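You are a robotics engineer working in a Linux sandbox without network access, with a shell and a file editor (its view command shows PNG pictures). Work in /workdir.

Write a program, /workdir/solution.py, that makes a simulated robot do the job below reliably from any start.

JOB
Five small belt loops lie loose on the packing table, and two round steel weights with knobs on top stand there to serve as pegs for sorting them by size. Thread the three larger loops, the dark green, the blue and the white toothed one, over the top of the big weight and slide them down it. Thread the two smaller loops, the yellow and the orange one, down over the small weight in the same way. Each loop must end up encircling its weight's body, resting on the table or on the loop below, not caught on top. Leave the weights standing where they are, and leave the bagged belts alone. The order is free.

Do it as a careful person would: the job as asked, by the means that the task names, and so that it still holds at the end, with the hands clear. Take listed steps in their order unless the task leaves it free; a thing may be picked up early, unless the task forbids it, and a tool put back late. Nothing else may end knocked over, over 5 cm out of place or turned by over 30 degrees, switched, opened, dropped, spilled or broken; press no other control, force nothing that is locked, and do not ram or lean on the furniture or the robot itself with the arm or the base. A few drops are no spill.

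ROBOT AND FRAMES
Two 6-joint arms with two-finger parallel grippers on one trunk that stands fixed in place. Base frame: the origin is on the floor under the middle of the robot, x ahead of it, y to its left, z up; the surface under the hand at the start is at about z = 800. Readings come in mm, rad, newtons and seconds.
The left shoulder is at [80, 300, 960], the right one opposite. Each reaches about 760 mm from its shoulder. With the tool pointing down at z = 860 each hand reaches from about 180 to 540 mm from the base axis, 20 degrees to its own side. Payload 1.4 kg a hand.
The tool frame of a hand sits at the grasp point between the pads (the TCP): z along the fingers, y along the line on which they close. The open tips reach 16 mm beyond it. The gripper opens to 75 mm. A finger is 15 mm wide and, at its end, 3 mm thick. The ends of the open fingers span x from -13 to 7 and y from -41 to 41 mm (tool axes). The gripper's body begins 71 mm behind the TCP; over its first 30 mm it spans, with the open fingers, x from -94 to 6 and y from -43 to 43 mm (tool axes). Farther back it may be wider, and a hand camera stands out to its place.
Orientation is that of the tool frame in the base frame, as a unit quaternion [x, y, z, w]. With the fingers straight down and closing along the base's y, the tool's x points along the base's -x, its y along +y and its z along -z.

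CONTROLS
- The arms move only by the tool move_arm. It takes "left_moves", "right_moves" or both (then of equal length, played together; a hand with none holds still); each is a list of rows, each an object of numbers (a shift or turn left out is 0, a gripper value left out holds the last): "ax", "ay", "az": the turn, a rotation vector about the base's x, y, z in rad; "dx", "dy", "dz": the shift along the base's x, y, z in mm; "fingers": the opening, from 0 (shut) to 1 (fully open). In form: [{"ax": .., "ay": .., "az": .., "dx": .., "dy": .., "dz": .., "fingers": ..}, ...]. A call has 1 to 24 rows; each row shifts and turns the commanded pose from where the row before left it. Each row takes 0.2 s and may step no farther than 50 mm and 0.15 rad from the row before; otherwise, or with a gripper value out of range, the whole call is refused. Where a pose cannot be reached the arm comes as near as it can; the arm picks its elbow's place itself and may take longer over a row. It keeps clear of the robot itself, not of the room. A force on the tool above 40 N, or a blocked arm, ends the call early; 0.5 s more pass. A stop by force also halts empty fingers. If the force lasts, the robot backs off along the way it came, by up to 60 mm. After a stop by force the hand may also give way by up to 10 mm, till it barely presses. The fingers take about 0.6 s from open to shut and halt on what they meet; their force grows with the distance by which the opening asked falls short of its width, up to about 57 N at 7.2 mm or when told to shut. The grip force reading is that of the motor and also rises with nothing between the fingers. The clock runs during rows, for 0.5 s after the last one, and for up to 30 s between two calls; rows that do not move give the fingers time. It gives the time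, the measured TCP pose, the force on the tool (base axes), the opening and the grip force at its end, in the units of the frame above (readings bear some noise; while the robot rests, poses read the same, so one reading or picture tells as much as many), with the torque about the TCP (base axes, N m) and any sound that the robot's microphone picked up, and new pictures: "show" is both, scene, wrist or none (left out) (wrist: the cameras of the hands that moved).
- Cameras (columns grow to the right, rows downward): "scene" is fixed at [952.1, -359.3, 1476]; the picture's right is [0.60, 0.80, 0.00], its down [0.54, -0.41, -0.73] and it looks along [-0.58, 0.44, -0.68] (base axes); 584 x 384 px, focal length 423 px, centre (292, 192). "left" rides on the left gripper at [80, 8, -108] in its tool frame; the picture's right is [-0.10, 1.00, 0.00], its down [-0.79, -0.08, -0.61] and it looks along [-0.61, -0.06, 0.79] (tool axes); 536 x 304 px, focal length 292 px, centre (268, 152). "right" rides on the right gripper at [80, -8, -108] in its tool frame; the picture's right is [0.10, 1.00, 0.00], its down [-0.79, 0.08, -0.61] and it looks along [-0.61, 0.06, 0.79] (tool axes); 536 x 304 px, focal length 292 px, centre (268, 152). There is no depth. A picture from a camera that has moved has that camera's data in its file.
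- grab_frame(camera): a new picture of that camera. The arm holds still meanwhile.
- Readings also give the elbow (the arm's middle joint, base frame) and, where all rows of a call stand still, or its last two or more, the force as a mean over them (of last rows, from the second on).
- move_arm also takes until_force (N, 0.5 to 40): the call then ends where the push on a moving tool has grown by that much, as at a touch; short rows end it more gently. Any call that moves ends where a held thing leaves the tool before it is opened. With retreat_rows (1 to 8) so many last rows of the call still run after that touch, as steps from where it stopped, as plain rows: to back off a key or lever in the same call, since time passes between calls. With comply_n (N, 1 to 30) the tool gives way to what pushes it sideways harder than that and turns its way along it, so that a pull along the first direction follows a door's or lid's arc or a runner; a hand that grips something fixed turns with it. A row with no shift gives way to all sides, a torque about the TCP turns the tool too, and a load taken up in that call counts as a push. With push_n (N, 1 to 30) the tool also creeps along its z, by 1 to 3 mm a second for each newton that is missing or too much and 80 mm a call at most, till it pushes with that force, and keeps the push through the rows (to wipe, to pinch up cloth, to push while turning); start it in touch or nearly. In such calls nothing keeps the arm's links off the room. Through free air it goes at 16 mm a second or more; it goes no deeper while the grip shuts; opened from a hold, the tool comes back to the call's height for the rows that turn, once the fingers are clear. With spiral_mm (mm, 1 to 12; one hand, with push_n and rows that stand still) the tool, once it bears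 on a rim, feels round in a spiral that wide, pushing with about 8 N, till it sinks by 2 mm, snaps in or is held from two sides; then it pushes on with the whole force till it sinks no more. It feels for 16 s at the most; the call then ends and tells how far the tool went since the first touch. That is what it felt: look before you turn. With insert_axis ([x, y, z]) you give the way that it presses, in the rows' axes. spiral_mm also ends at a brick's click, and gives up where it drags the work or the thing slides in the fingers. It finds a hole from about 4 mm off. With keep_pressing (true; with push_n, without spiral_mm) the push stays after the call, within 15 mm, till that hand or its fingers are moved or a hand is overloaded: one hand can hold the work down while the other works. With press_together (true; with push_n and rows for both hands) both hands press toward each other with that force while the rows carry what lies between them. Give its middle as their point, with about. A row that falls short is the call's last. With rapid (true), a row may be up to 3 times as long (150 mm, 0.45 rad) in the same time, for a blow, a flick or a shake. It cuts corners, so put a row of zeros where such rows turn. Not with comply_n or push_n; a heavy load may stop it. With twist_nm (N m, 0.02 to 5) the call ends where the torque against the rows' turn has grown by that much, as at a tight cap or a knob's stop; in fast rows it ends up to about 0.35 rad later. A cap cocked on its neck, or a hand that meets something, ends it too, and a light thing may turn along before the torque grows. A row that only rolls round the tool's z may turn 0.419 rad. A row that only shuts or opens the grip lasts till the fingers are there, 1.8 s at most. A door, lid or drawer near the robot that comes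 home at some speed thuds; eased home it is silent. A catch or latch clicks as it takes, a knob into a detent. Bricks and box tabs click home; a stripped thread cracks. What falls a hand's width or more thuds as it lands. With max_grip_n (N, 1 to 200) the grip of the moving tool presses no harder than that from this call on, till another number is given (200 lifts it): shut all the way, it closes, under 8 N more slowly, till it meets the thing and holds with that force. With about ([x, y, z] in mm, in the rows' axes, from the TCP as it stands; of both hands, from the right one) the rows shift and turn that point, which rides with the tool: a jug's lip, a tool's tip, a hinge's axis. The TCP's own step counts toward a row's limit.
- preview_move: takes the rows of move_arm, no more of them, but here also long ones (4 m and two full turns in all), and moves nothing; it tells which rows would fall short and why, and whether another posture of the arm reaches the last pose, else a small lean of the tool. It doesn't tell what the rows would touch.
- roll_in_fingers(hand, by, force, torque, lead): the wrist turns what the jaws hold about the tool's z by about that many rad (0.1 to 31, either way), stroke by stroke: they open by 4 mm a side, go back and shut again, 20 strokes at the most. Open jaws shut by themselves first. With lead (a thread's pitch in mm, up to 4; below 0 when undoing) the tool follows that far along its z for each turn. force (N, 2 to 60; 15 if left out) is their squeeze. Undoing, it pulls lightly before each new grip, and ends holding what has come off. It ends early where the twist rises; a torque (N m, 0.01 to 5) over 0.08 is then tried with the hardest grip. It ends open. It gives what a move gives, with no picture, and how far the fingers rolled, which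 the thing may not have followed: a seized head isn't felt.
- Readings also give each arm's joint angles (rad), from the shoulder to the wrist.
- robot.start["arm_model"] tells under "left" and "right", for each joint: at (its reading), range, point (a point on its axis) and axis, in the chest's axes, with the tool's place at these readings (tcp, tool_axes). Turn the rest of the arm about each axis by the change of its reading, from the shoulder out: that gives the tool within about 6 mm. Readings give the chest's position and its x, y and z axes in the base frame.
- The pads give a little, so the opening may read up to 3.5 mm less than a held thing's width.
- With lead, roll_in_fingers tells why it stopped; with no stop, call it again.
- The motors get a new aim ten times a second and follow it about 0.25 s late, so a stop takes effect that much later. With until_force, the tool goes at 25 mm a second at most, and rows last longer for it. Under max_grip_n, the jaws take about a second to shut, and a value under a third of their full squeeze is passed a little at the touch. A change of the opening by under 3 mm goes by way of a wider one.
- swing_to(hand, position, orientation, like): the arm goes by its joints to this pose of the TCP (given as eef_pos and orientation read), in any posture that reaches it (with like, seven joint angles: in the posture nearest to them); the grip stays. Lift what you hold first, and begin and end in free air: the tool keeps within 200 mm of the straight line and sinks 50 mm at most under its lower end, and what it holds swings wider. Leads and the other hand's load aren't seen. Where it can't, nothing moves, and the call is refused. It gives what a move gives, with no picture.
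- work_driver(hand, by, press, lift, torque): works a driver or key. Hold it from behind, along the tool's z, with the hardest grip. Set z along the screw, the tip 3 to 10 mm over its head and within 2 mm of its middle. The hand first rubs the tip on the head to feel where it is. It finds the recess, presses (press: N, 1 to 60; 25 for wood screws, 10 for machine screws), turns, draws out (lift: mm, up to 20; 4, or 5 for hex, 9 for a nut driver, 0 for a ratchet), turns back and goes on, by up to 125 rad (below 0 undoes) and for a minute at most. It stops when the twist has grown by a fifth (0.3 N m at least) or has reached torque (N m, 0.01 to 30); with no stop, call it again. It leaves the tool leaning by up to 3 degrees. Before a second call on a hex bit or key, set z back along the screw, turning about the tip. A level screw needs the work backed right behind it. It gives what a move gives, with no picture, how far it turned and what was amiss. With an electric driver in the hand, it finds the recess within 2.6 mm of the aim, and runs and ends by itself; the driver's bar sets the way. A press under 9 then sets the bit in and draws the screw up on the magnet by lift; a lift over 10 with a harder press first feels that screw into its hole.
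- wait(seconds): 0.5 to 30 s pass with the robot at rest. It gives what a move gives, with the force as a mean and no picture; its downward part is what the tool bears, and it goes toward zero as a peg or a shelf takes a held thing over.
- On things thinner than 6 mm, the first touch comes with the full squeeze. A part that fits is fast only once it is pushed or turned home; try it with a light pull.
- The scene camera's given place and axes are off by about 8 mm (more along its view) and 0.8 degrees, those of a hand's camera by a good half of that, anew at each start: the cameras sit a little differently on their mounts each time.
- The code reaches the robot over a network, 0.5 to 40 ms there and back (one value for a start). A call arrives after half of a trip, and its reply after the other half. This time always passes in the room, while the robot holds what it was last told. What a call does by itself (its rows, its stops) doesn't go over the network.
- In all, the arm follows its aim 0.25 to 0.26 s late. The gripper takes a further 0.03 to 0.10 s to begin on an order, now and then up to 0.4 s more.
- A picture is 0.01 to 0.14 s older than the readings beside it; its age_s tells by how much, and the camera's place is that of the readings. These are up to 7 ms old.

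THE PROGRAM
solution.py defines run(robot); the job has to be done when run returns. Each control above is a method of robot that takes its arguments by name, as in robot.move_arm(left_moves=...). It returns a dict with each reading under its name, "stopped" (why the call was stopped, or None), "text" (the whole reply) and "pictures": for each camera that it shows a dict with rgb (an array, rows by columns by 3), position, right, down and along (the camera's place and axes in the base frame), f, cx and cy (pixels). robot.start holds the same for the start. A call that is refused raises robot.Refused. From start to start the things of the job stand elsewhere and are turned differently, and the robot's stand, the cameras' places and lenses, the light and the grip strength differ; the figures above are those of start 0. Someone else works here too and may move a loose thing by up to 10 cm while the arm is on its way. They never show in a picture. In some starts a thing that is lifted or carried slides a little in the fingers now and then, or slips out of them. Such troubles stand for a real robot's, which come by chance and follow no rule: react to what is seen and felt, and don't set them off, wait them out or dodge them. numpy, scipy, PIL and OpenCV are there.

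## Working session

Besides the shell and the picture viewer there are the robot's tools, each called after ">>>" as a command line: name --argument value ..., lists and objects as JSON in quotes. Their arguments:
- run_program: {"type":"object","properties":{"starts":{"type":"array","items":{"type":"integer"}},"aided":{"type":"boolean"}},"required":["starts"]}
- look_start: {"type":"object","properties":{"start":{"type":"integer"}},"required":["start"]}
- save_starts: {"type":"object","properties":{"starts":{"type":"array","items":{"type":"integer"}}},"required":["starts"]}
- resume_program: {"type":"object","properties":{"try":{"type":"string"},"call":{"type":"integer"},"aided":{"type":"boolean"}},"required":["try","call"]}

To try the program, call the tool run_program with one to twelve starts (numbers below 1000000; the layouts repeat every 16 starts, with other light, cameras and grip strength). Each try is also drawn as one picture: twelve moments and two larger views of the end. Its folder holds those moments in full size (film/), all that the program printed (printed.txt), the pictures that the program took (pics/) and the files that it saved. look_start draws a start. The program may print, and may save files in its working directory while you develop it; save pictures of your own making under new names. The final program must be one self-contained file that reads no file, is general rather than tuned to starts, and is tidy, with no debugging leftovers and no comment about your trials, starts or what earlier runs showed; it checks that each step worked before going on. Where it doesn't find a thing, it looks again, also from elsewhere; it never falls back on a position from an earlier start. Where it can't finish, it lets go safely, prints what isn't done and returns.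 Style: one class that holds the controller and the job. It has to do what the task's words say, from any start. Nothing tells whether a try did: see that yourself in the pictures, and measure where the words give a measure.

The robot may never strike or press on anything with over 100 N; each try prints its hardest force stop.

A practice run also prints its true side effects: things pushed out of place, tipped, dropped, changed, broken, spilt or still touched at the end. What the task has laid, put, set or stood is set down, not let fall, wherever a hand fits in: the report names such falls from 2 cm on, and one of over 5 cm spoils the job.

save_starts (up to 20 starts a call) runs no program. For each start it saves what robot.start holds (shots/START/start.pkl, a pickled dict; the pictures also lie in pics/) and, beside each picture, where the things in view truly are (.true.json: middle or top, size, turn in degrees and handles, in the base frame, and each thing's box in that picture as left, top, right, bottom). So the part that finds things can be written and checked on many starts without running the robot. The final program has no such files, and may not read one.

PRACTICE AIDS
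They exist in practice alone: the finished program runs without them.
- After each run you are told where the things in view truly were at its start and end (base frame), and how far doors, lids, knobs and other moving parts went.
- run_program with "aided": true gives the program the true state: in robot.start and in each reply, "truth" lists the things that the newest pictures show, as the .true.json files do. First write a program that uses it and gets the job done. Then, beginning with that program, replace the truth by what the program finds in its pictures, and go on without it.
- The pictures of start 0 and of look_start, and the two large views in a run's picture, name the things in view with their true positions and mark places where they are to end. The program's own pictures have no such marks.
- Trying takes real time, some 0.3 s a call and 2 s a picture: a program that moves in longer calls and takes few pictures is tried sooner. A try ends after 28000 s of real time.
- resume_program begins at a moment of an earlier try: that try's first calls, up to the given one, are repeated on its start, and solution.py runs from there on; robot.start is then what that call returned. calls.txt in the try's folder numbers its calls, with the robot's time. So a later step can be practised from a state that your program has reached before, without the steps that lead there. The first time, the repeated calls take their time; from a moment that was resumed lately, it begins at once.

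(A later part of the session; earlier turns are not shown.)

View /workdir/view/z.png

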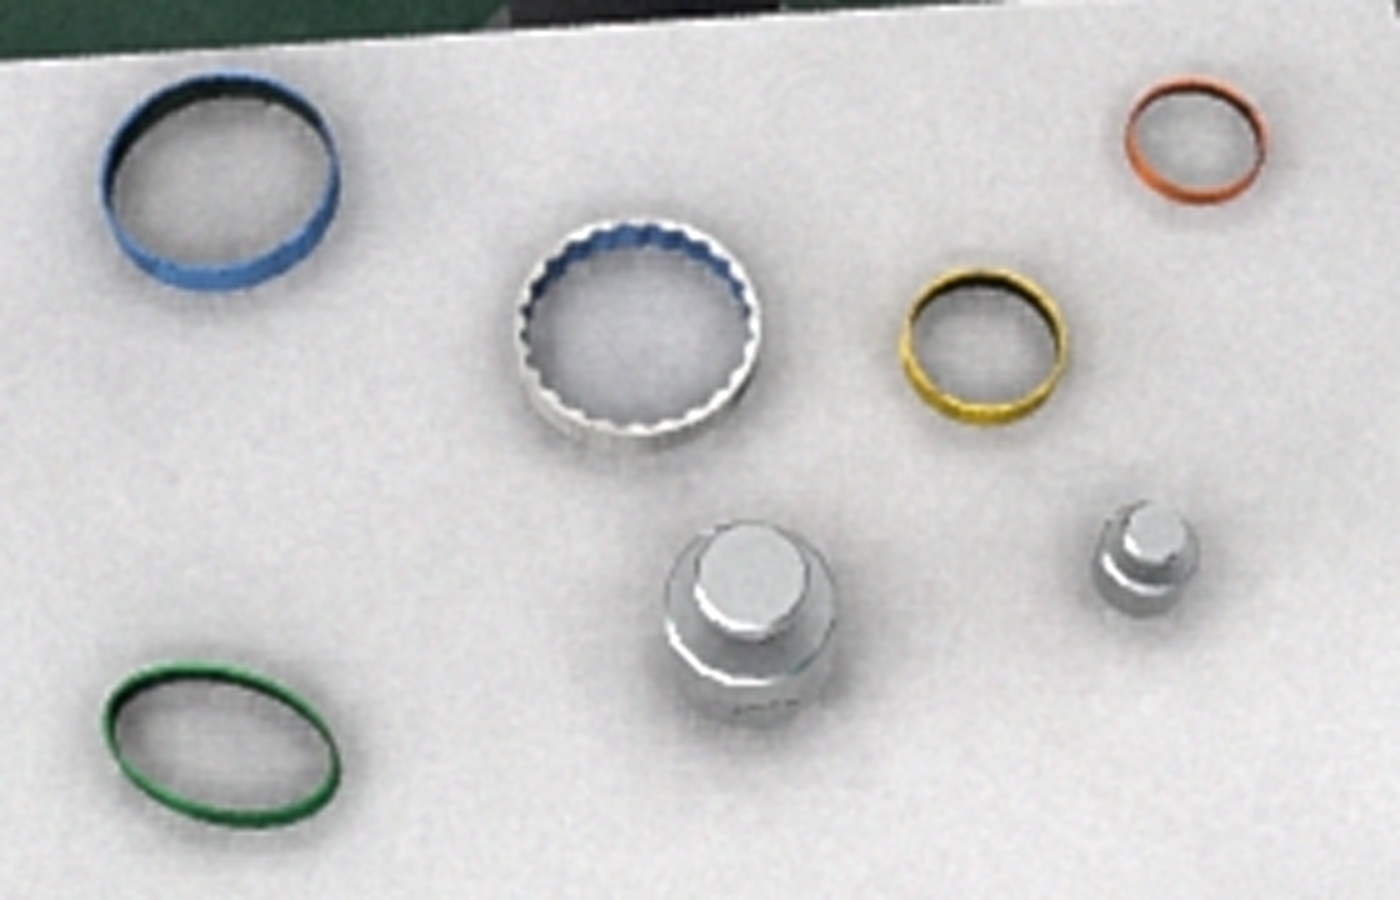

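View /workdir/view/w.png

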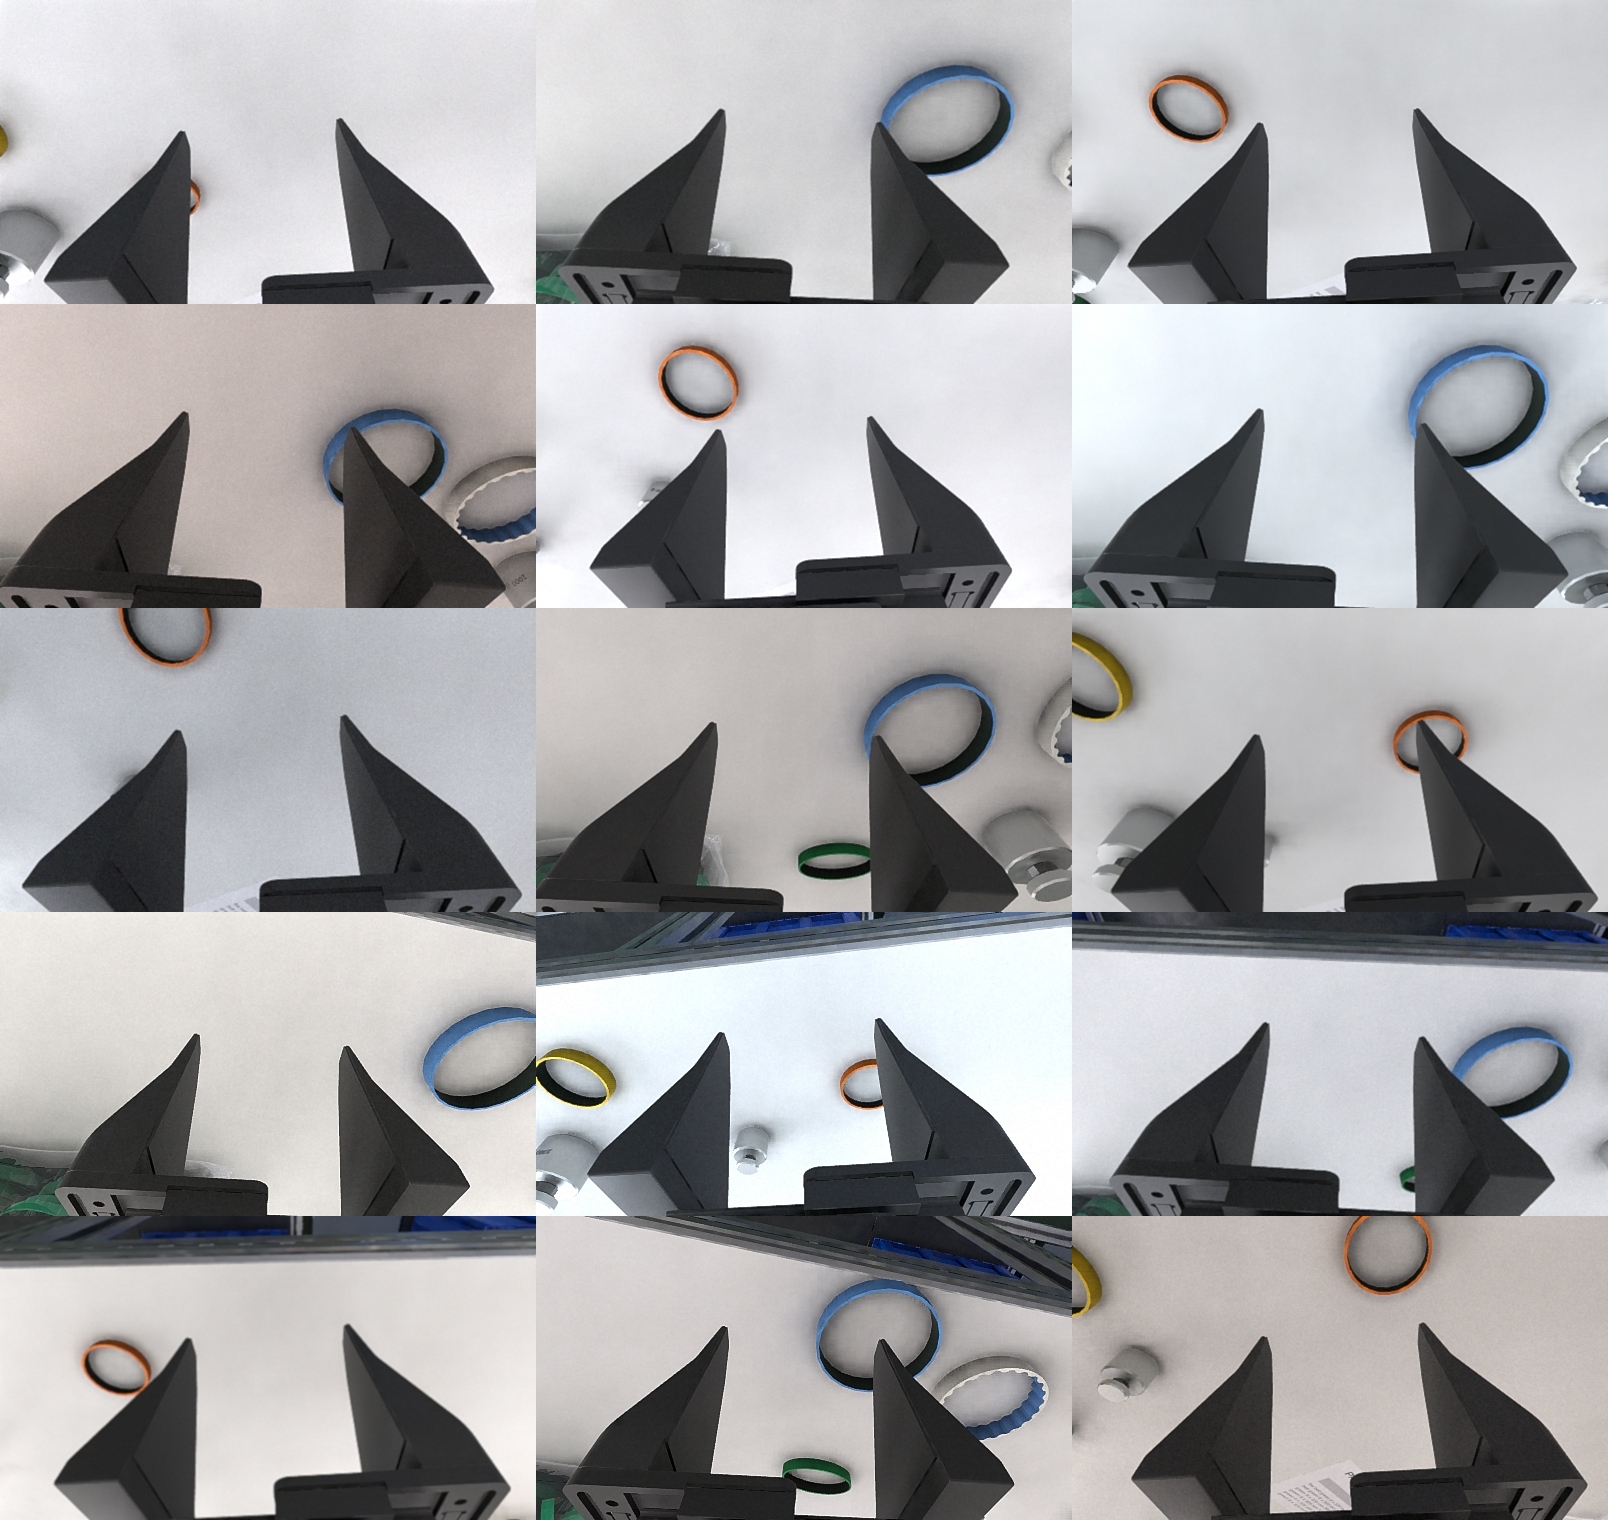

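```bash
mkdir -p /workdir/dev; cd /workdir/dev; cat > kin.py <<'E'
import numpy as np
from scipy.spatial.transform import Rotation as Rot
def rv(v): return Rot.from_rotvec(v).as_matrix()
class Arm:
    def __init__(s, model, chest):
        s.idx=[0,1,3,4,5,6]
        s.at=np.array(model['at'])[s.idx]; s.rng=np.array(model['range'])[s.idx]
        s.pt=np.array(model['point'])[s.idx]+chest; ax=np.array(model['axis'])[s.idx]
        s.ax=ax/np.linalg.norm(ax,axis=1)[:,None]
        s.tcp=np.array(model['tcp'])+chest; s.R=Rot.from_matrix(np.array(model['tool_axes']).T).as_matrix()
    def fk(s,q,jac=False):
        R=np.eye(3); t=np.zeros(3); P=[];A=[]
        for i in range(6):
            P.append(R@s.pt[i]+t); A.append(R@s.ax[i])
            r=rv(s.ax[i]*(q[i]-s.at[i])); t=t+R@(s.pt[i]-r@s.pt[i]); R=R@r
        p=R@s.tcp+t; Rt=R@s.R
        if not jac: return p,Rt
        P=np.array(P);A=np.array(A)
        return p,Rt,np.vstack([np.cross(A,p-P).T,A.T]),P
    def ik(s,p,R,q=None):
        q=(s.at if q is None else q).copy()
        for it in range(80):
            p0,R0,J,_=s.fk(q,True)
            e=np.r_[p-p0,200*Rot.from_matrix(R@R0.T).as_rotvec()]
            if np.linalg.norm(e)<0.05: break
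            J=J.copy();J[3:]*=200
            dq=np.linalg.solve(J.T@J+100*np.eye(6),J.T@e)
            dq*=min(1,0.3/np.abs(dq).max())
            q=np.clip(q+dq,s.rng[:,0],s.rng[:,1])
        return q,np.linalg.norm(e)
DOWN=np.diag([-1.,1,-1])
def tool(yaw,pitch,roll=0):
    return rv([0,0,yaw])@rv([0,-pitch,0])@rv([roll,0,0])@DOWN
E
cat > /tmp/r.py <<'E'
import sys; sys.path.insert(0,'/workdir/dev')
from kin import *
import pickle,json
d=pickle.load(open('/workdir/shots/0/start.pkl','rb'))
A={h:Arm(d['arm_model'][h],np.array([0,0,960.])) for h in ('left','right')}
a=A['right']
for z in (812,880,930):
  for pitch in (0,10,20,25,30,35,40,45,50,60):
    ok=[r for r in range(200,800,5) if a.ik(np.array([60+r,-300,z]),tool(0,np.radians(pitch)))[1]<0.5]
    print(z,pitch,ok[0],ok[-1],np.round(a.ik(np.array([60+ok[-1],-300,z]),tool(0,np.radians(pitch)))[0],2))
for s in range(16):
    t=json.load(open(f'/workdir/shots/{s}/pics/000_scene.true.json'))['things']
    print(s,end=' ')
    for x in sorted(t,key=lambda x:(x['name'],x.get('size',[0])[0])):
        if 'belt' in x['name'] and 'bag' not in x['name'] or 'weight' in x['name']:
            c=x['centre']; print(x['name'][:7],'L%d R%d |'%(np.hypot(c[0]-60,c[1]-300),np.hypot(c[0]-60,c[1]+300)),end=' ')
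    print()
E
python3 /tmp/r.py
```

```text
812 0 200 480 [-0.    1.27  0.49  1.39  1.57  0.  ]
812 10 200 525 [-0.    1.33  0.34  1.29  1.57  0.  ]
812 20 200 565 [-0.    1.27  0.48  1.04  1.57  0.  ]
812 25 200 590 [-0.    1.36  0.31  1.03  1.57  0.  ]
812 30 200 610 [-0.    1.33  0.4   0.88  1.57  0.  ]
812 35 200 630 [-0.    1.33  0.44  0.76  1.57  0.  ]
812 40 200 650 [-0.    1.34  0.45  0.65  1.57  0.  ]
812 45 225 670 [-0.    1.38  0.43  0.55  1.57  0.  ]
812 50 255 690 [-0.    1.45  0.33  0.49  1.57  0.  ]
812 60 295 720 [-0.    1.46  0.43  0.21  1.57  0.  ]
880 0 200 460 [-0.    1.1   0.56  1.49  1.57  0.  ]
880 10 200 505 [-0.    1.15  0.44  1.38  1.57  0.  ]
880 20 200 550 [-0.    1.18  0.39  1.22  1.57  0.  ]
880 25 200 570 [-0.    1.15  0.47  1.08  1.57  0.  ]
880 30 200 595 [-0.    1.22  0.36  1.04  1.57  0.  ]
880 35 200 615 [-0.    1.19  0.45  0.89  1.57  0.  ]
880 40 200 640 [-0.    1.31  0.24  0.89  1.57  0.  ]
880 45 200 660 [-0.    1.28  0.34  0.73  1.57  0.  ]
880 50 200 680 [-0.    1.31  0.33  0.62  1.57  0.  ]
880 60 240 715 [-0.    1.35  0.38  0.36  1.57  0.  ]
930 0 200 430 [-0.    0.89  0.74  1.51  1.57  0.  ]
930 10 200 485 [-0.    1.04  0.45  1.48  1.57  0.  ]
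930 20 200 530 [-0.    1.06  0.41  1.31  1.57  0.  ]
930 25 200 555 [-0.    1.16  0.24  1.3   1.57  0.  ]
930 30 200 575 [-0.    1.07  0.45  1.1   1.57  0.  ]
930 35 200 600 [-0.    1.13  0.36  1.04  1.57  0.  ]
930 40 200 620 [-0.    1.09  0.47  0.88  1.57  0.  ]
930 45 200 645 [-0.    1.18  0.36  0.82  1.57  0.  ]
930 50 200 665 [-0.    1.17  0.42  0.68  1.57  0.  ]
930 60 200 705 [-0.    1.25  0.37  0.47  1.57  0.  ]
0 54 mm f L445 R668 | 60 mm f L420 R510 | 90 mm f L615 R384 | 90 mm t L511 R456 | check w L560 R680 | check w L530 R585 | green b L709 R571 | 
1 54 mm f L374 R603 | 60 mm f L445 R495 | 90 mm f L638 R405 | 90 mm t L569 R473 | check w L530 R682 | check w L596 R596 | green b L766 R663 | 
2 54 mm f L343 R627 | 60 mm f L453 R496 | 90 mm f L615 R367 | 90 mm t L530 R449 | check w L464 R641 | check w L611 R566 | green b L674 R528 | 
3 54 mm f L299 R615 | 60 mm f L392 R484 | 90 mm f L624 R384 | 90 mm t L509 R416 | check w L443 R641 | check w L612 R533 | green b L765 R536 | 
4 54 mm f L394 R770 | 60 mm f L375 R536 | 90 mm f L557 R397 | 90 mm t L461 R479 | check w L523 R720 | check w L532 R634 | green b L700 R593 | 
5 54 mm f L440 R782 | 60 mm f L453 R561 | 90 mm f L615 R433 | 90 mm t L506 R472 | check w L509 R728 | check w L581 R597 | green b L745 R582 | 
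6 54 mm f L425 R621 | 60 mm f L485 R493 | 90 mm f L652 R369 | 90 mm t L588 R441 | check w L595 R714 | check w L672 R588 | green b L777 R560 | 
7 54 mm f L317 R698 | 60 mm f L385 R506 | 90 mm f L627 R383 | 90 mm t L509 R421 | check w L448 R577 | check w L592 R550 | green b L758 R612 | 
8 54 mm f L290 R674 | 60 mm f L369 R479 | 90 mm f L572 R367 | 90 mm t L434 R369 | check w L401 R634 | check w L534 R477 | green b L712 R486 | 
9 54 mm f L411 R761 | 60 mm f L554 R663 | 90 mm f L582 R436 | 90 mm t L529 R533 | check w L548 R765 | check w L637 R609 | green b L773 R658 | 
10 54 mm f L364 R634 | 60 mm f L494 R545 | 90 mm f L661 R453 | 90 mm t L567 R487 | check w L544 R712 | check w L650 R562 | green b L760 R627 | 
11 54 mm f L332 R718 | 60 mm f L312 R526 | 90 mm f L558 R354 | 90 mm t L440 R386 | check w L412 R688 | check w L468 R548 | green b L680 R590 | 
12 54 mm f L416 R671 | 60 mm f L410 R513 | 90 mm f L625 R416 | 90 mm t L461 R415 | check w L497 R646 | check w L537 R573 | green b L703 R562 | 
13 54 mm f L344 R603 | 60 mm f L463 R596 | 90 mm f L603 R414 | 90 mm t L508 R448 | check w L534 R679 | check w L565 R581 | green b L729 R580 | 
14 54 mm f L359 R605 | 60 mm f L472 R588 | 90 mm f L585 R358 | 90 mm t L526 R498 | check w L542 R685 | check w L611 R618 | green b L733 R574 | 
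15 54 mm f L360 R646 | 60 mm f L378 R525 | 90 mm f L579 R411 | 90 mm t L483 R491 | check w L436 R677 | check w L576 R615 | green b L780 R660 | 
```

```bash
cd /workdir/dev; cat > base.py <<'E'
import os, pickle, time, cv2
class H:
    def __init__(s, robot):
        s.r=robot; s.last=robot.start; s.n=0; s.log=[]
        s.arm={h:Arm(robot.start['arm_model'][h],np.array(robot.start['chest position'])) for h in ('left','right')} if 'arm_model' in robot.start else None
        s.cmd={h:s.pose(h) for h in ('left','right')}
        s.rec('start',robot.start)
    def rec(s,tag,r):
        s.last=r
        s.log.append((tag,{k:v for k,v in r.items()},dict(s.cmd)))
        return r
    def save(s): pickle.dump(s.log,open('log.pkl','wb'))
    def pose(s,h):
        return np.array(s.last[h+'_eef_pos']),Rot.from_quat(s.last[h+'_orientation']).as_matrix()
    def go(s,h,p,R=None,f=None,step=35,ang=0.12,still=1,tag='',**kw):
        p0,R0=s.cmd[h]; p=np.array(p,float); R=R0 if R is None else R
        w=Rot.from_matrix(R@R0.T).as_rotvec(); d=p-p0
        n=max(1,int(np.ceil(max(np.linalg.norm(d)/step,np.linalg.norm(w)/ang))))
        row=dict(dx=d[0]/n,dy=d[1]/n,dz=d[2]/n,ax=w[0]/n,ay=w[1]/n,az=w[2]/n)
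        if f is not None: row['fingers']=f
        rows=[row]*n+[{'dx':0}]*still
        while rows:
            k=dict(kw)
            if len(rows)>24: k.pop('show',None)
            r=s.r.move_arm(**{h+'_moves':rows[:24]},**k); rows=rows[24:]
            if r['stopped']: break
        s.cmd[h]=(p,R)
        s.rec(tag,r)
        pm,Rm=s.pose(h)
        if r['stopped']: s.cmd[h]=(pm,Rm)
        print(tag,h,'t',r['time'],'aim',np.round(p,1),'err',np.round(pm-p,1),'rot',np.round(np.degrees(Rot.from_matrix(Rm@R.T).as_rotvec()),1),'F',r[h+'_wrist_force'],'op',r[h+'_opening'],r[h+'_gripper_force'],r['stopped'] or '')
        return r
    def radial(s,h,p):
        return np.arctan2(p[1]-(300 if h=='left' else -300),p[0]-60)
    def shot(s,c,tag=''):
        r=s.r.grab_frame(camera=c); s.log.append((tag,dict(r),dict(s.cmd))); return r
rad=np.radians
E
cat > e1.py <<'E'
def run(robot):
    print(os.getcwd())
    s=H(robot)
    print(robot.start.keys()); print(robot.start['truth'])
    h='right'
    t0=time.time()
    r=s.go(h,[400,-300,950],tool(0,0),show='wrist',tag='up'); print(r['text']); print(r.keys())
    for p,pitch in (([430,-200,950],0),([480,-100,950],20),([500,0,940],30),([490,20,900],35),([560,-160,880],30),([560,-160,850],30)):
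        s.go(h,p,tool(s.radial(h,p),rad(pitch)),show='both',tag='v')
    r=s.shot('right'); print(r.keys()); print(r['text'])
    print(robot.preview_move(right_moves=[{'dx':200}])['text'])
    s.go(h,[450,-200,950],tool(0.3,0.3),f=0,still=3,show='wrist',tag='shut')
    s.go(h,[450,-200,950],tool(0.3,0.3),f=0.4,still=3,show='wrist',tag='half')
    # side views of the right hand from the left camera
    s.go('left',[400,300,960],tool(0,0))
    s.go(h,[400,-50,950],tool(0.5,0.6),f=0.4,still=3)
    s.go('left',[380,180,980],tool(-1.3,0.7),show='both',tag='side')
    s.go(h,[400,-50,950],tool(0.0,0.0),f=1,still=3)
    s.shot('left')
    s.go('left',[380,130,960],tool(-1.5,0.8),show='both',tag='side')
    print(time.time()-t0)
    s.save()
E
cat > mk.sh <<'E'
#!/bin/bash
cd /workdir/dev; cat kin.py base.py $1 > ../solution.py
E
chmod +x mk.sh; ./mk.sh e1.py
```

```text
(no output)
```

>>> run_program --starts '[0]' --aided true

```text
start 0: the program ran to its end; ended at 24 s after 17 calls; force stops 0; side effects: none; picture: runs/002_start0/film.png
truly, at the start (base frame, mm): 60 mm flat belt middle [412.0, 70.0, 806.0], turned -34.0 degrees; check weight middle [592.0, 124.0, 819.0], turned -86.0 degrees; 54 mm flat belt middle [496.0, 207.0, 804.0], turned 77.0 degrees; 90 mm timing belt middle [438.0, -44.0, 808.0], turned 93.0 degrees; check weight middle [528.0, 51.0, 833.0], turned 10.0 degrees; 90 mm flat belt middle [429.0, -193.0, 808.0], turned -157.0 degrees; green belt middle [611.0, -147.0, 806.0], turned 49.0 degrees; packing list middle [790.0, 280.0, 800.0], its own corners [[736.0, 163.0, 800.0], [918.0, 268.0, 801.0], [844.0, 397.0, 800.0], [662.0, 292.0, 800.0]], 100% lying open
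truly, at the end (base frame, mm): 60 mm flat belt middle [412.0, 70.0, 806.0], turned -34.0 degrees; check weight middle [592.0, 124.0, 819.0], turned -86.0 degrees; 54 mm flat belt middle [496.0, 207.0, 804.0], turned 77.0 degrees; 90 mm timing belt middle [438.0, -44.0, 808.0], turned 93.0 degrees; check weight middle [528.0, 51.0, 833.0], turned 10.0 degrees; 90 mm flat belt middle [429.0, -193.0, 808.0], turned -157.0 degrees; green belt middle [611.0, -147.0, 806.0], turned 49.0 degrees
ist_force: [-0.9, 1.2, -2.6]
right_ft_torque: [0.0, -0.01, 0.02]
right_opening: 74.9
right_gripper_force: 0.1
right_joint angles: [0.003, 0.442, 0.0, 1.428, 1.288, 1.576, -0.003]
right_elbow: [193.0, -299.0, 1198.9]
right joints allow a turn about the tool's z of: [2.094, -2.094]
chest position: [-0.0, -0.1, 960.0]
chest axes: [[1.0, 0.0, 0.0], [0.0, 1.0, 0.0], [0.0, 0.0, 1.0]]
dict_keys(['stopped', 'text', 'time', 'left_eef_pos', 'left_orientation', 'left_wrist_force', 'left_ft_torque', 'left_opening', 'left_gripper_force', 'left_joint angles', 'left_elbow', 'right_eef_pos', 'right_orientation', 'right_wrist_force', 'right_ft_torque', 'right_opening', 'right_gripper_force', 'right_joint angles', 'right_elbow', "right joints allow a turn about the tool's z of", 'chest position', 'chest axes', 'truth', 'pictures'])
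v right t 2.6 aim [ 430. -200.  950.] err [-2.1 -2.9  3.4] rot [ 0.1 -0.5 -0.1] F [4.8, 1.0, 2.2] op 74.9 0.0 
v right t 4.1 aim [ 480. -100.  950.] err [-0.8 -0.5  0.9] rot [ 0.2 -0.1  0. ] F [-1.3, -0.2, 0.9] op 74.9 0.2 
v right t 5.4 aim [500.   0. 940.] err [-1.4 -2.   3.4] rot [ 0.4 -0.1 -0.1] F [1.9, 1.5, 1.3] op 74.9 0.0 
v right t 6.6 aim [490.  20. 900.] err [-0.9 -2.3 -5.6] rot [-0.2  0.8 -0.2] F [5.2, 3.8, -0.2] op 74.9 0.0 
v right t 8.5 aim [ 560. -160.  880.] err [-0.7  4.   5.7] rot [ 0.3 -0.9  0.2] F [-5.4, -1.5, -0.6] op 74.9 0.0 
v right t 9.4 aim [ 560. -160.  850.] err [0.5 3.8 7.9] rot [ 0.2 -0.9  0.1] F [-1.8, 0.1, 2.0] op 74.9 0.1 
dict_keys(['stopped', 'text', 'taken', 'truth', 'pictures'])
taken
right hand would fall short: row 1 (row 1: the arm is stretched; short by 114.0 mm and 0.0 rad; no clear posture reaches the last pose from here)
shut right t 11.6 aim [ 450. -200.  950.] err [ 0.4  0.  -4.5] rot [-0.6  0.7 -0.2] F [0.2, -0.5, -2.1] op 0.0 41.3 
half right t 13.1 aim [ 450. -200.  950.] err [ 0.7  0.1 -3.7] rot [-0.6  0.6 -0.2] F [1.4, -0.3, -1.4] op 30.0 0.1 
 left t 14.4 aim [400. 300. 960.] err [-1.5  1.  -4.6] rot [-0.5  0.8  0. ] F [-0.6, 0.5, -1.6] op 74.9 0.1 
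 right t 16.6 aim [400. -50. 950.] err [ 2.2  0.6 -3.7] rot [-0.1  0.4  0.3] F [4.8, 3.8, 0.5] op 30.0 0.1 
side left t 19.9 aim [380. 180. 980.] err [ 0.8  0.9 -1.2] rot [0.3 0.4 0.5] F [2.3, 0.5, 0.5] op 74.9 0.0 
 right t 22.8 aim [400. -50. 950.] err [-1.6 -0.4  2.4] rot [-0.3 -0.5  0.5] F [-5.4, -2.2, -2.0] op 74.9 0.2 
side left t 24.0 aim [380. 130. 960.] err [2.  2.6 2.7] rot [ 0.1 -0.3  0.3] F [-0.2, 1.2, 1.3] op 74.9 0.1 
40.23016095161438
```

```bash
cd /workdir; ls runs/002_start0 runs/002_start0/*/; head -c 2500 runs/002_start0/printed.txt; cat runs/002_start0/calls.txt | cut -c1-200
cat > dev/sheet.py <<'E'
import sys,cv2,numpy as np,glob,os
def sheet(files,out,cols=3,scale=1):
    ims=[]
    for f in files:
        a=cv2.imread(f); 
        if scale!=1: a=cv2.resize(a,None,fx=scale,fy=scale,interpolation=cv2.INTER_CUBIC if scale>1 else cv2.INTER_AREA)
        cv2.putText(a,os.path.basename(f)[:-4],(4,14),0,0.5,(0,0,255),1); ims.append(a)
    H=max(a.shape[0] for a in ims);W=max(a.shape[1] for a in ims)
    ims=[cv2.copyMakeBorder(a,0,H-a.shape[0]+2,0,W-a.shape[1]+2,cv2.BORDER_CONSTANT) for a in ims]
    while len(ims)%cols: ims.append(np.zeros_like(ims[0]))
    cv2.imwrite(out,np.vstack([np.hstack(ims[i:i+cols]) for i in range(0,len(ims),cols)]))
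if __name__=='__main__':
    sheet(sys.argv[3:],'/workdir/view/s.png',int(sys.argv[1]),float(sys.argv[2]))
E
python3 dev/sheet.py 3 1 $(ls runs/002_start0/pics/*.png | grep -v scene | tail -12)
```

```text
runs/002_start0:
calls.txt
film
film.png
log.pkl
pics
printed.txt
solution.py

runs/002_start0/film/:
00_0s.png
01_3s.png
02_4s.png
03_5s.png
04_7s.png
05_8s.png
06_8s.png
07_9s.png
08_17s.png
09_20s.png
10_24s.png
11_24s.png

runs/002_start0/pics/:
000_left.json
000_left.png
000_right.json
000_right.png
000_scene.json
000_scene.png
001_right.json
001_right.png
002_right.json
002_right.png
002_scene.json
002_scene.png
003_right.json
003_right.png
003_scene.json
003_scene.png
004_right.json
004_right.png
004_scene.json
004_scene.png
005_right.json
005_right.png
005_scene.json
005_scene.png
006_right.json
006_right.png
006_scene.json
006_scene.png
007_right.json
007_right.png
007_scene.json
007_scene.png
008_right.json
008_right.png
010_right.json
010_right.png
011_right.json
011_right.png
015_left.json
015_left.png
015_scene.json
015_scene.png
017_left.json
017_left.png
018_left.json
018_left.png
018_scene.json
018_scene.png
/workdir/runs/002_start0
dict_keys(['stopped', 'text', 'time', 'left_eef_pos', 'left_orientation', 'left_wrist_force', 'left_ft_torque', 'left_opening', 'left_gripper_force', 'left_joint angles', 'left_elbow', 'right_eef_pos', 'right_orientation', 'right_wrist_force', 'right_ft_torque', 'right_opening', 'right_gripper_force', 'right_joint angles', 'right_elbow', 'chest position', 'chest axes', 'truth', 'pictures', 'arm_model'])
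[{'name': '60 mm flat belt', 'centre': [412.0, 70.0, 806.0], 'size': [60.0, 52.0, 12.0], 'yaw': -34.0, 'tilt': 0, 'foot_top_z': [800.0, 812.0]}, {'name': 'check weight', 'centre': [592.0, 124.0, 819.0], 'size': [34.0, 33.0, 39.0], 'yaw': -86.0, 'tilt': 0, 'foot_top_z': [800.0, 839.0]}, {'name': '54 mm flat belt', 'centre': [496.0, 207.0, 804.0], 'size': [54.0, 47.0, 8.0], 'yaw': 77.0, 'tilt': 0, 'foot_top_z': [800.0, 808.0]}, {'name': '90 mm timing belt', 'centre': [438.0, -44.0, 808.0], 'size': [90.0, 78.0, 16.0], 'yaw': 93.0, 'tilt': 0, 'foot_top_z': [800.0, 816.0]}, {'name': 'check weight', 'centre': [528.0, 51.0, 833.0], 'size': [59.0, 57.0, 66.0], 'yaw': 10.0, 'tilt': 0, 'foot_top_z': [800.0, 866.0]}, {'name': '90 mm flat belt', 'centre': [429.0, -193.0, 808.0], 'size': [90.0, 78.0, 16.0], 'yaw': -157.0, 'tilt': 0, 'foot_top_z': [800.0, 816.0]}, {'name': 'green belt', 'centre': [611.0, -147.0, 806.0], 'size': [83.0, 49.0, 13.0], 'yaw': 49.0, 'tilt': 0, 'foot_top_z': [800.0, 813.0]}, {'name': 'packing list', 'centre': [790.0, 280.0, 800.0], 'corners': [[662.0, 292.0, 800.0], [736.0, 163.0, 800.0], [918.0, 268.0, 801.0], [844.0, 397.0, 800.0]], 'top_z': 801.0, 'own_corners': [[736.0, 163.0, 800.0], [918.0, 268.0, 801.0], [844.0, 397.0, 800.0], [662.0, 292.0, 800.0]], 'lies_open': 1.0}]
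up right t 1.1 aim [ 400. -300.  950.] err [-2.9  0.4 -5.8] rot [-0.3  0.9  0.5] F [-0.9, 1.2, -2.6] op 74.9 0.1 
time: 1.1
left_eef_pos: [398.2, 300.6, 884.8]
left_orientation: [0.001, 1.0, -0.003, 0.002]
left_wrist_force: [0.0, 0.5, 0.5]
left_ft_torque: [-0.05, 0.01, 0.04]
left_opening: 74.9
left_gripper_force: 0.2
left_joint angles: [-0.005, 0.466, 0.0, 1.628, 1.042, 1.564, -0.005]
left_elbow: [198.9, 301.0, 1195.9]
right_eef_pos: [397.1, -299.6, 944.2]
right_orientation: [-0.004, 1.0, -0.003, -0.008]
right_wrist_force: [-0.9, 1.2, -2.6]
right_ft_torque: [0.0, -0.01, 0.02]
right_opening: 74.9
right_gripper_force: 0.1
right_joint angles: [0.003, 0.442, 0.0, 1.428, 1.288, 1.576, -0.003]
right_elbow: [193.0, -299.0, 1198.9]
right joints allow a tur1 1.1 s move_arm
2 2.6 s move_arm
3 4.1 s move_arm
4 5.4 s move_arm
5 6.6 s move_arm
6 8.5 s move_arm
7 9.4 s move_arm
8 9.5 s grab_frame
9 9.5 s preview_move
10 11.6 s move_arm
11 13.1 s move_arm
12 14.4 s move_arm
13 16.6 s move_arm
14 19.9 s move_arm
15 22.8 s move_arm
16 22.8 s grab_frame
17 24.0 s move_arm
```

View /workdir/view/s.png

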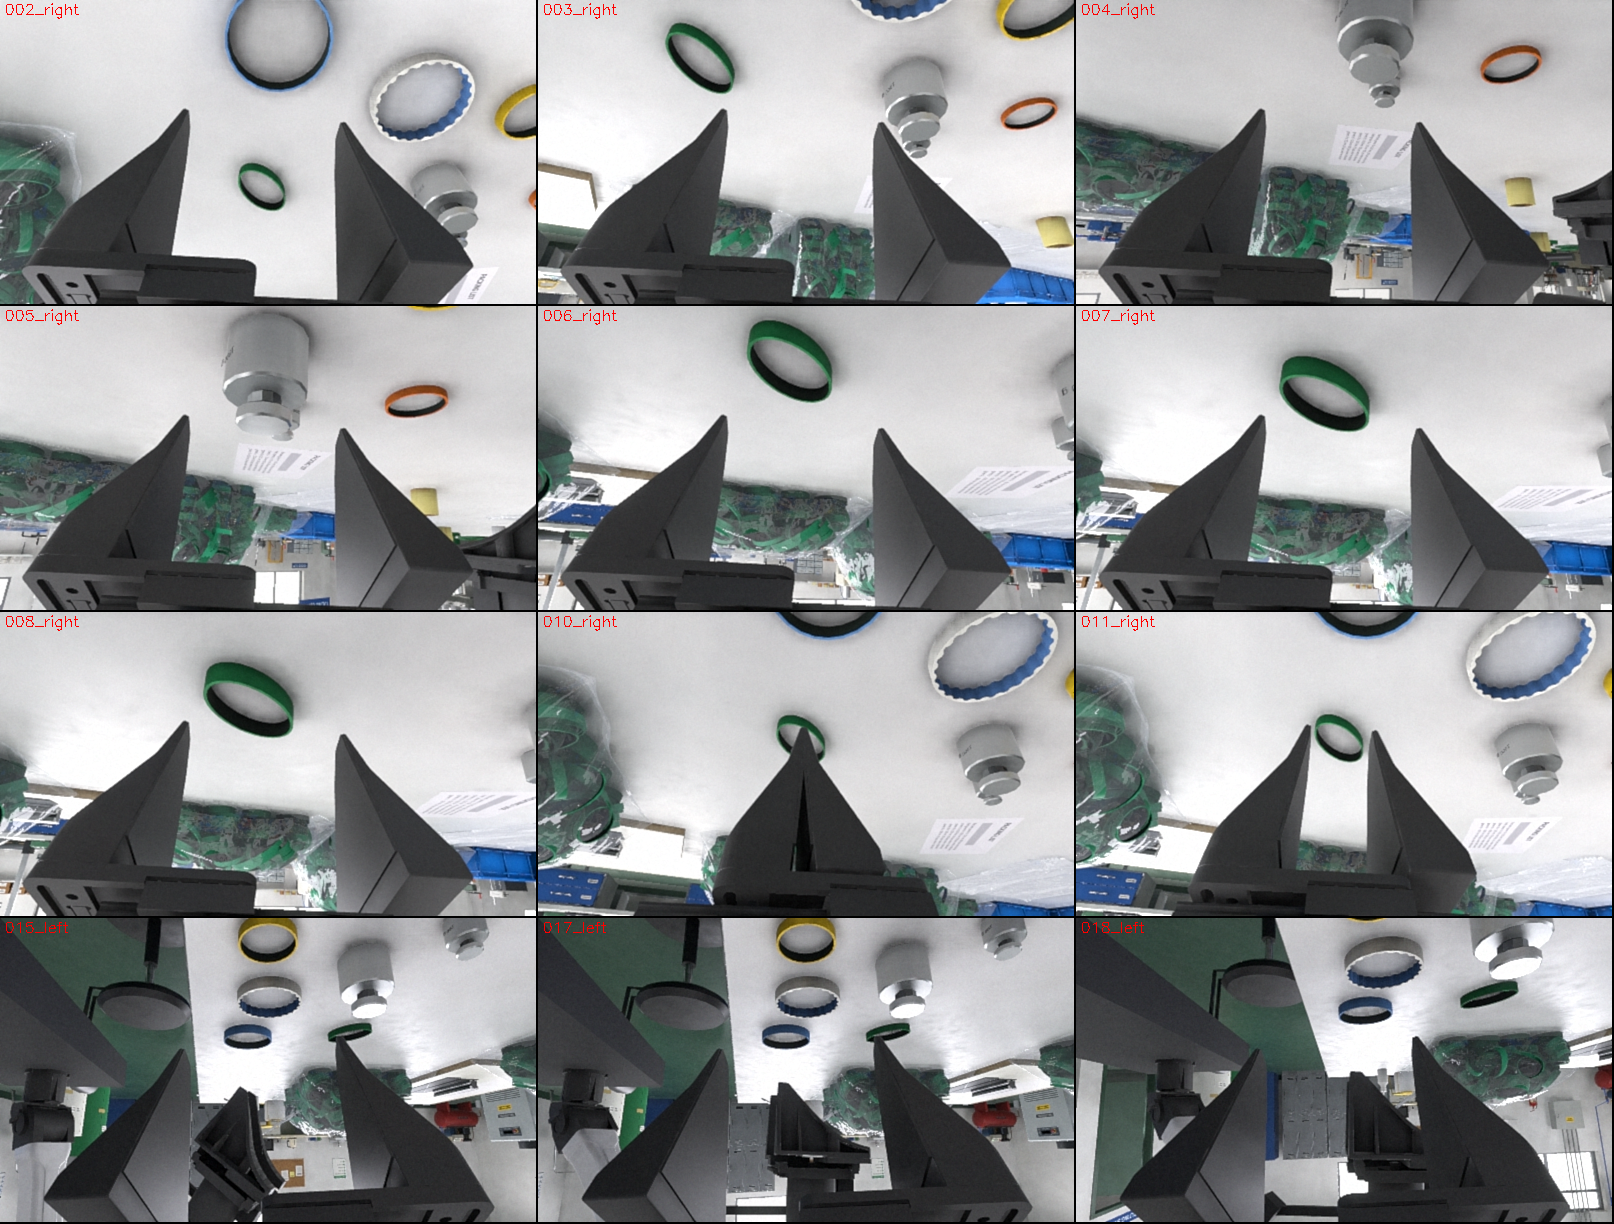

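```bash
cd /workdir; python3 -c "
import cv2,numpy as np
def z(f,y0,y1,x0,x1,k,g=1):
    a=cv2.imread('runs/002_start0/pics/'+f)[y0:y1,x0:x1][::-1,::-1]
    a=(255*(a/255.)**g).astype(np.uint8)
    return cv2.resize(a,None,fx=k,fy=k,interpolation=cv2.INTER_CUBIC)
cv2.imwrite('view/z.png',np.hstack([z('018_left.png',144,304,190,360,5,0.5),z('005_right.png',0,160,200,340,5)]))
"; cat runs/002_start0/pics/018_left.json runs/002_start0/pics/005_right.json
```

```text
{"position": [379.4, 265.0, 980.2], "right": [0.997, 0.0084, 0.0773], "down": [-0.0757, -0.1175, 0.9902], "along": [0.0174, -0.993, -0.1165], "f": 291.8, "cx": 268.0, "cy": 152.0, "age_s": 0.074}{"position": [391.7, -64.7, 938.7], "right": [-0.6562, 0.7528, -0.0502], "down": [0.201, 0.2385, 0.9502], "along": [0.7273, 0.6135, -0.3078], "f": 291.8, "cx": 268.0, "cy": 152.0, "age_s": 0.086}
```

View /workdir/view/z.png

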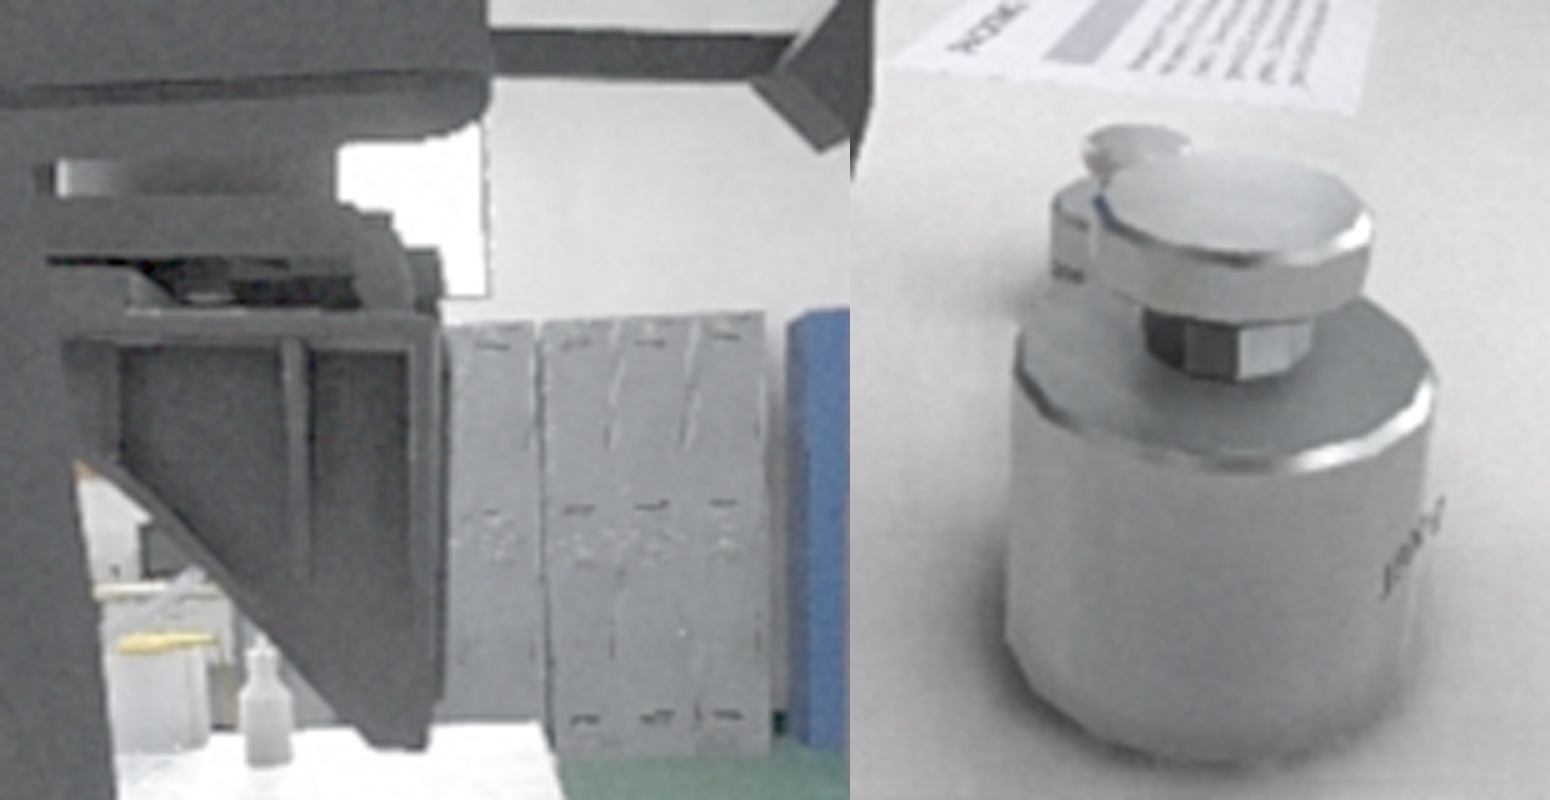

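```bash
cd /workdir; cat > dev/vis0.py <<'E'
import numpy as np, cv2, pickle, json
from scipy.spatial.transform import Rotation as Rot
def camof(p): 
    R=np.array([p['right'],p['down'],p['along']]).T
    return np.array(p['position'],float),Rot.from_matrix(R).as_matrix(),p['f'],np.array([p['cx'],p['cy']])
def proj(cam,X):
    c,R,f,pp=cam; Y=(X-c)@R
    return Y[...,:2]/Y[...,2:]*f+pp-0.5
def ell(c,a,b,yaw,z,n=60):
    t=np.linspace(0,2*np.pi,n,endpoint=False); x=a*np.cos(t);y=b*np.sin(t);C,S=np.cos(yaw),np.sin(yaw)
    return np.c_[c[0]+C*x-S*y,c[1]+S*x+C*y,np.full(n,z)]
def draw(im,cam,things,k):
    for t in things:
        if 'size' not in t or 'bag' in t['name']: continue
        for z in t['foot_top_z']:
            X=ell(t['centre'],t['size'][0]/2,t['size'][1]/2,np.radians(t['yaw']),z)
            if (((X-cam[0])@cam[1])[:,2]<20).any(): continue
            u=(proj(cam,X)+0.5)*k-0.5
            cv2.polylines(im,[np.int32(u*16)],True,(0,0,255),1,cv2.LINE_AA,4)
E
cat > /tmp/a.py <<'E'
import sys; sys.path.insert(0,'/workdir/dev')
from vis0 import *
L=pickle.load(open('/workdir/runs/002_start0/log.pkl','rb'))
T=L[0][1]['truth']
ims=[]
for tag,r,c in L:
    for n,p in r.get('pictures',{}).items():
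        if n=='scene': continue
        im=cv2.resize(p['rgb'][:,:,::-1],None,fx=1.5,fy=1.5,interpolation=cv2.INTER_CUBIC); draw(im,camof(p),T,1.5); ims.append(im)
ims=[ims[i] for i in (3,4,6,8,11,12)]
cv2.imwrite('/workdir/view/s.png',np.vstack([np.hstack(ims[i:i+2]) for i in (0,2,4)]))
a=L[2][1]['pictures']['right']['rgb'][0:230,210:536,::-1]
cv2.imwrite('/workdir/view/z.png',cv2.resize(a,None,fx=5,fy=5,interpolation=cv2.INTER_CUBIC))
E
python3 /tmp/a.py
```

```text
(no output)
```

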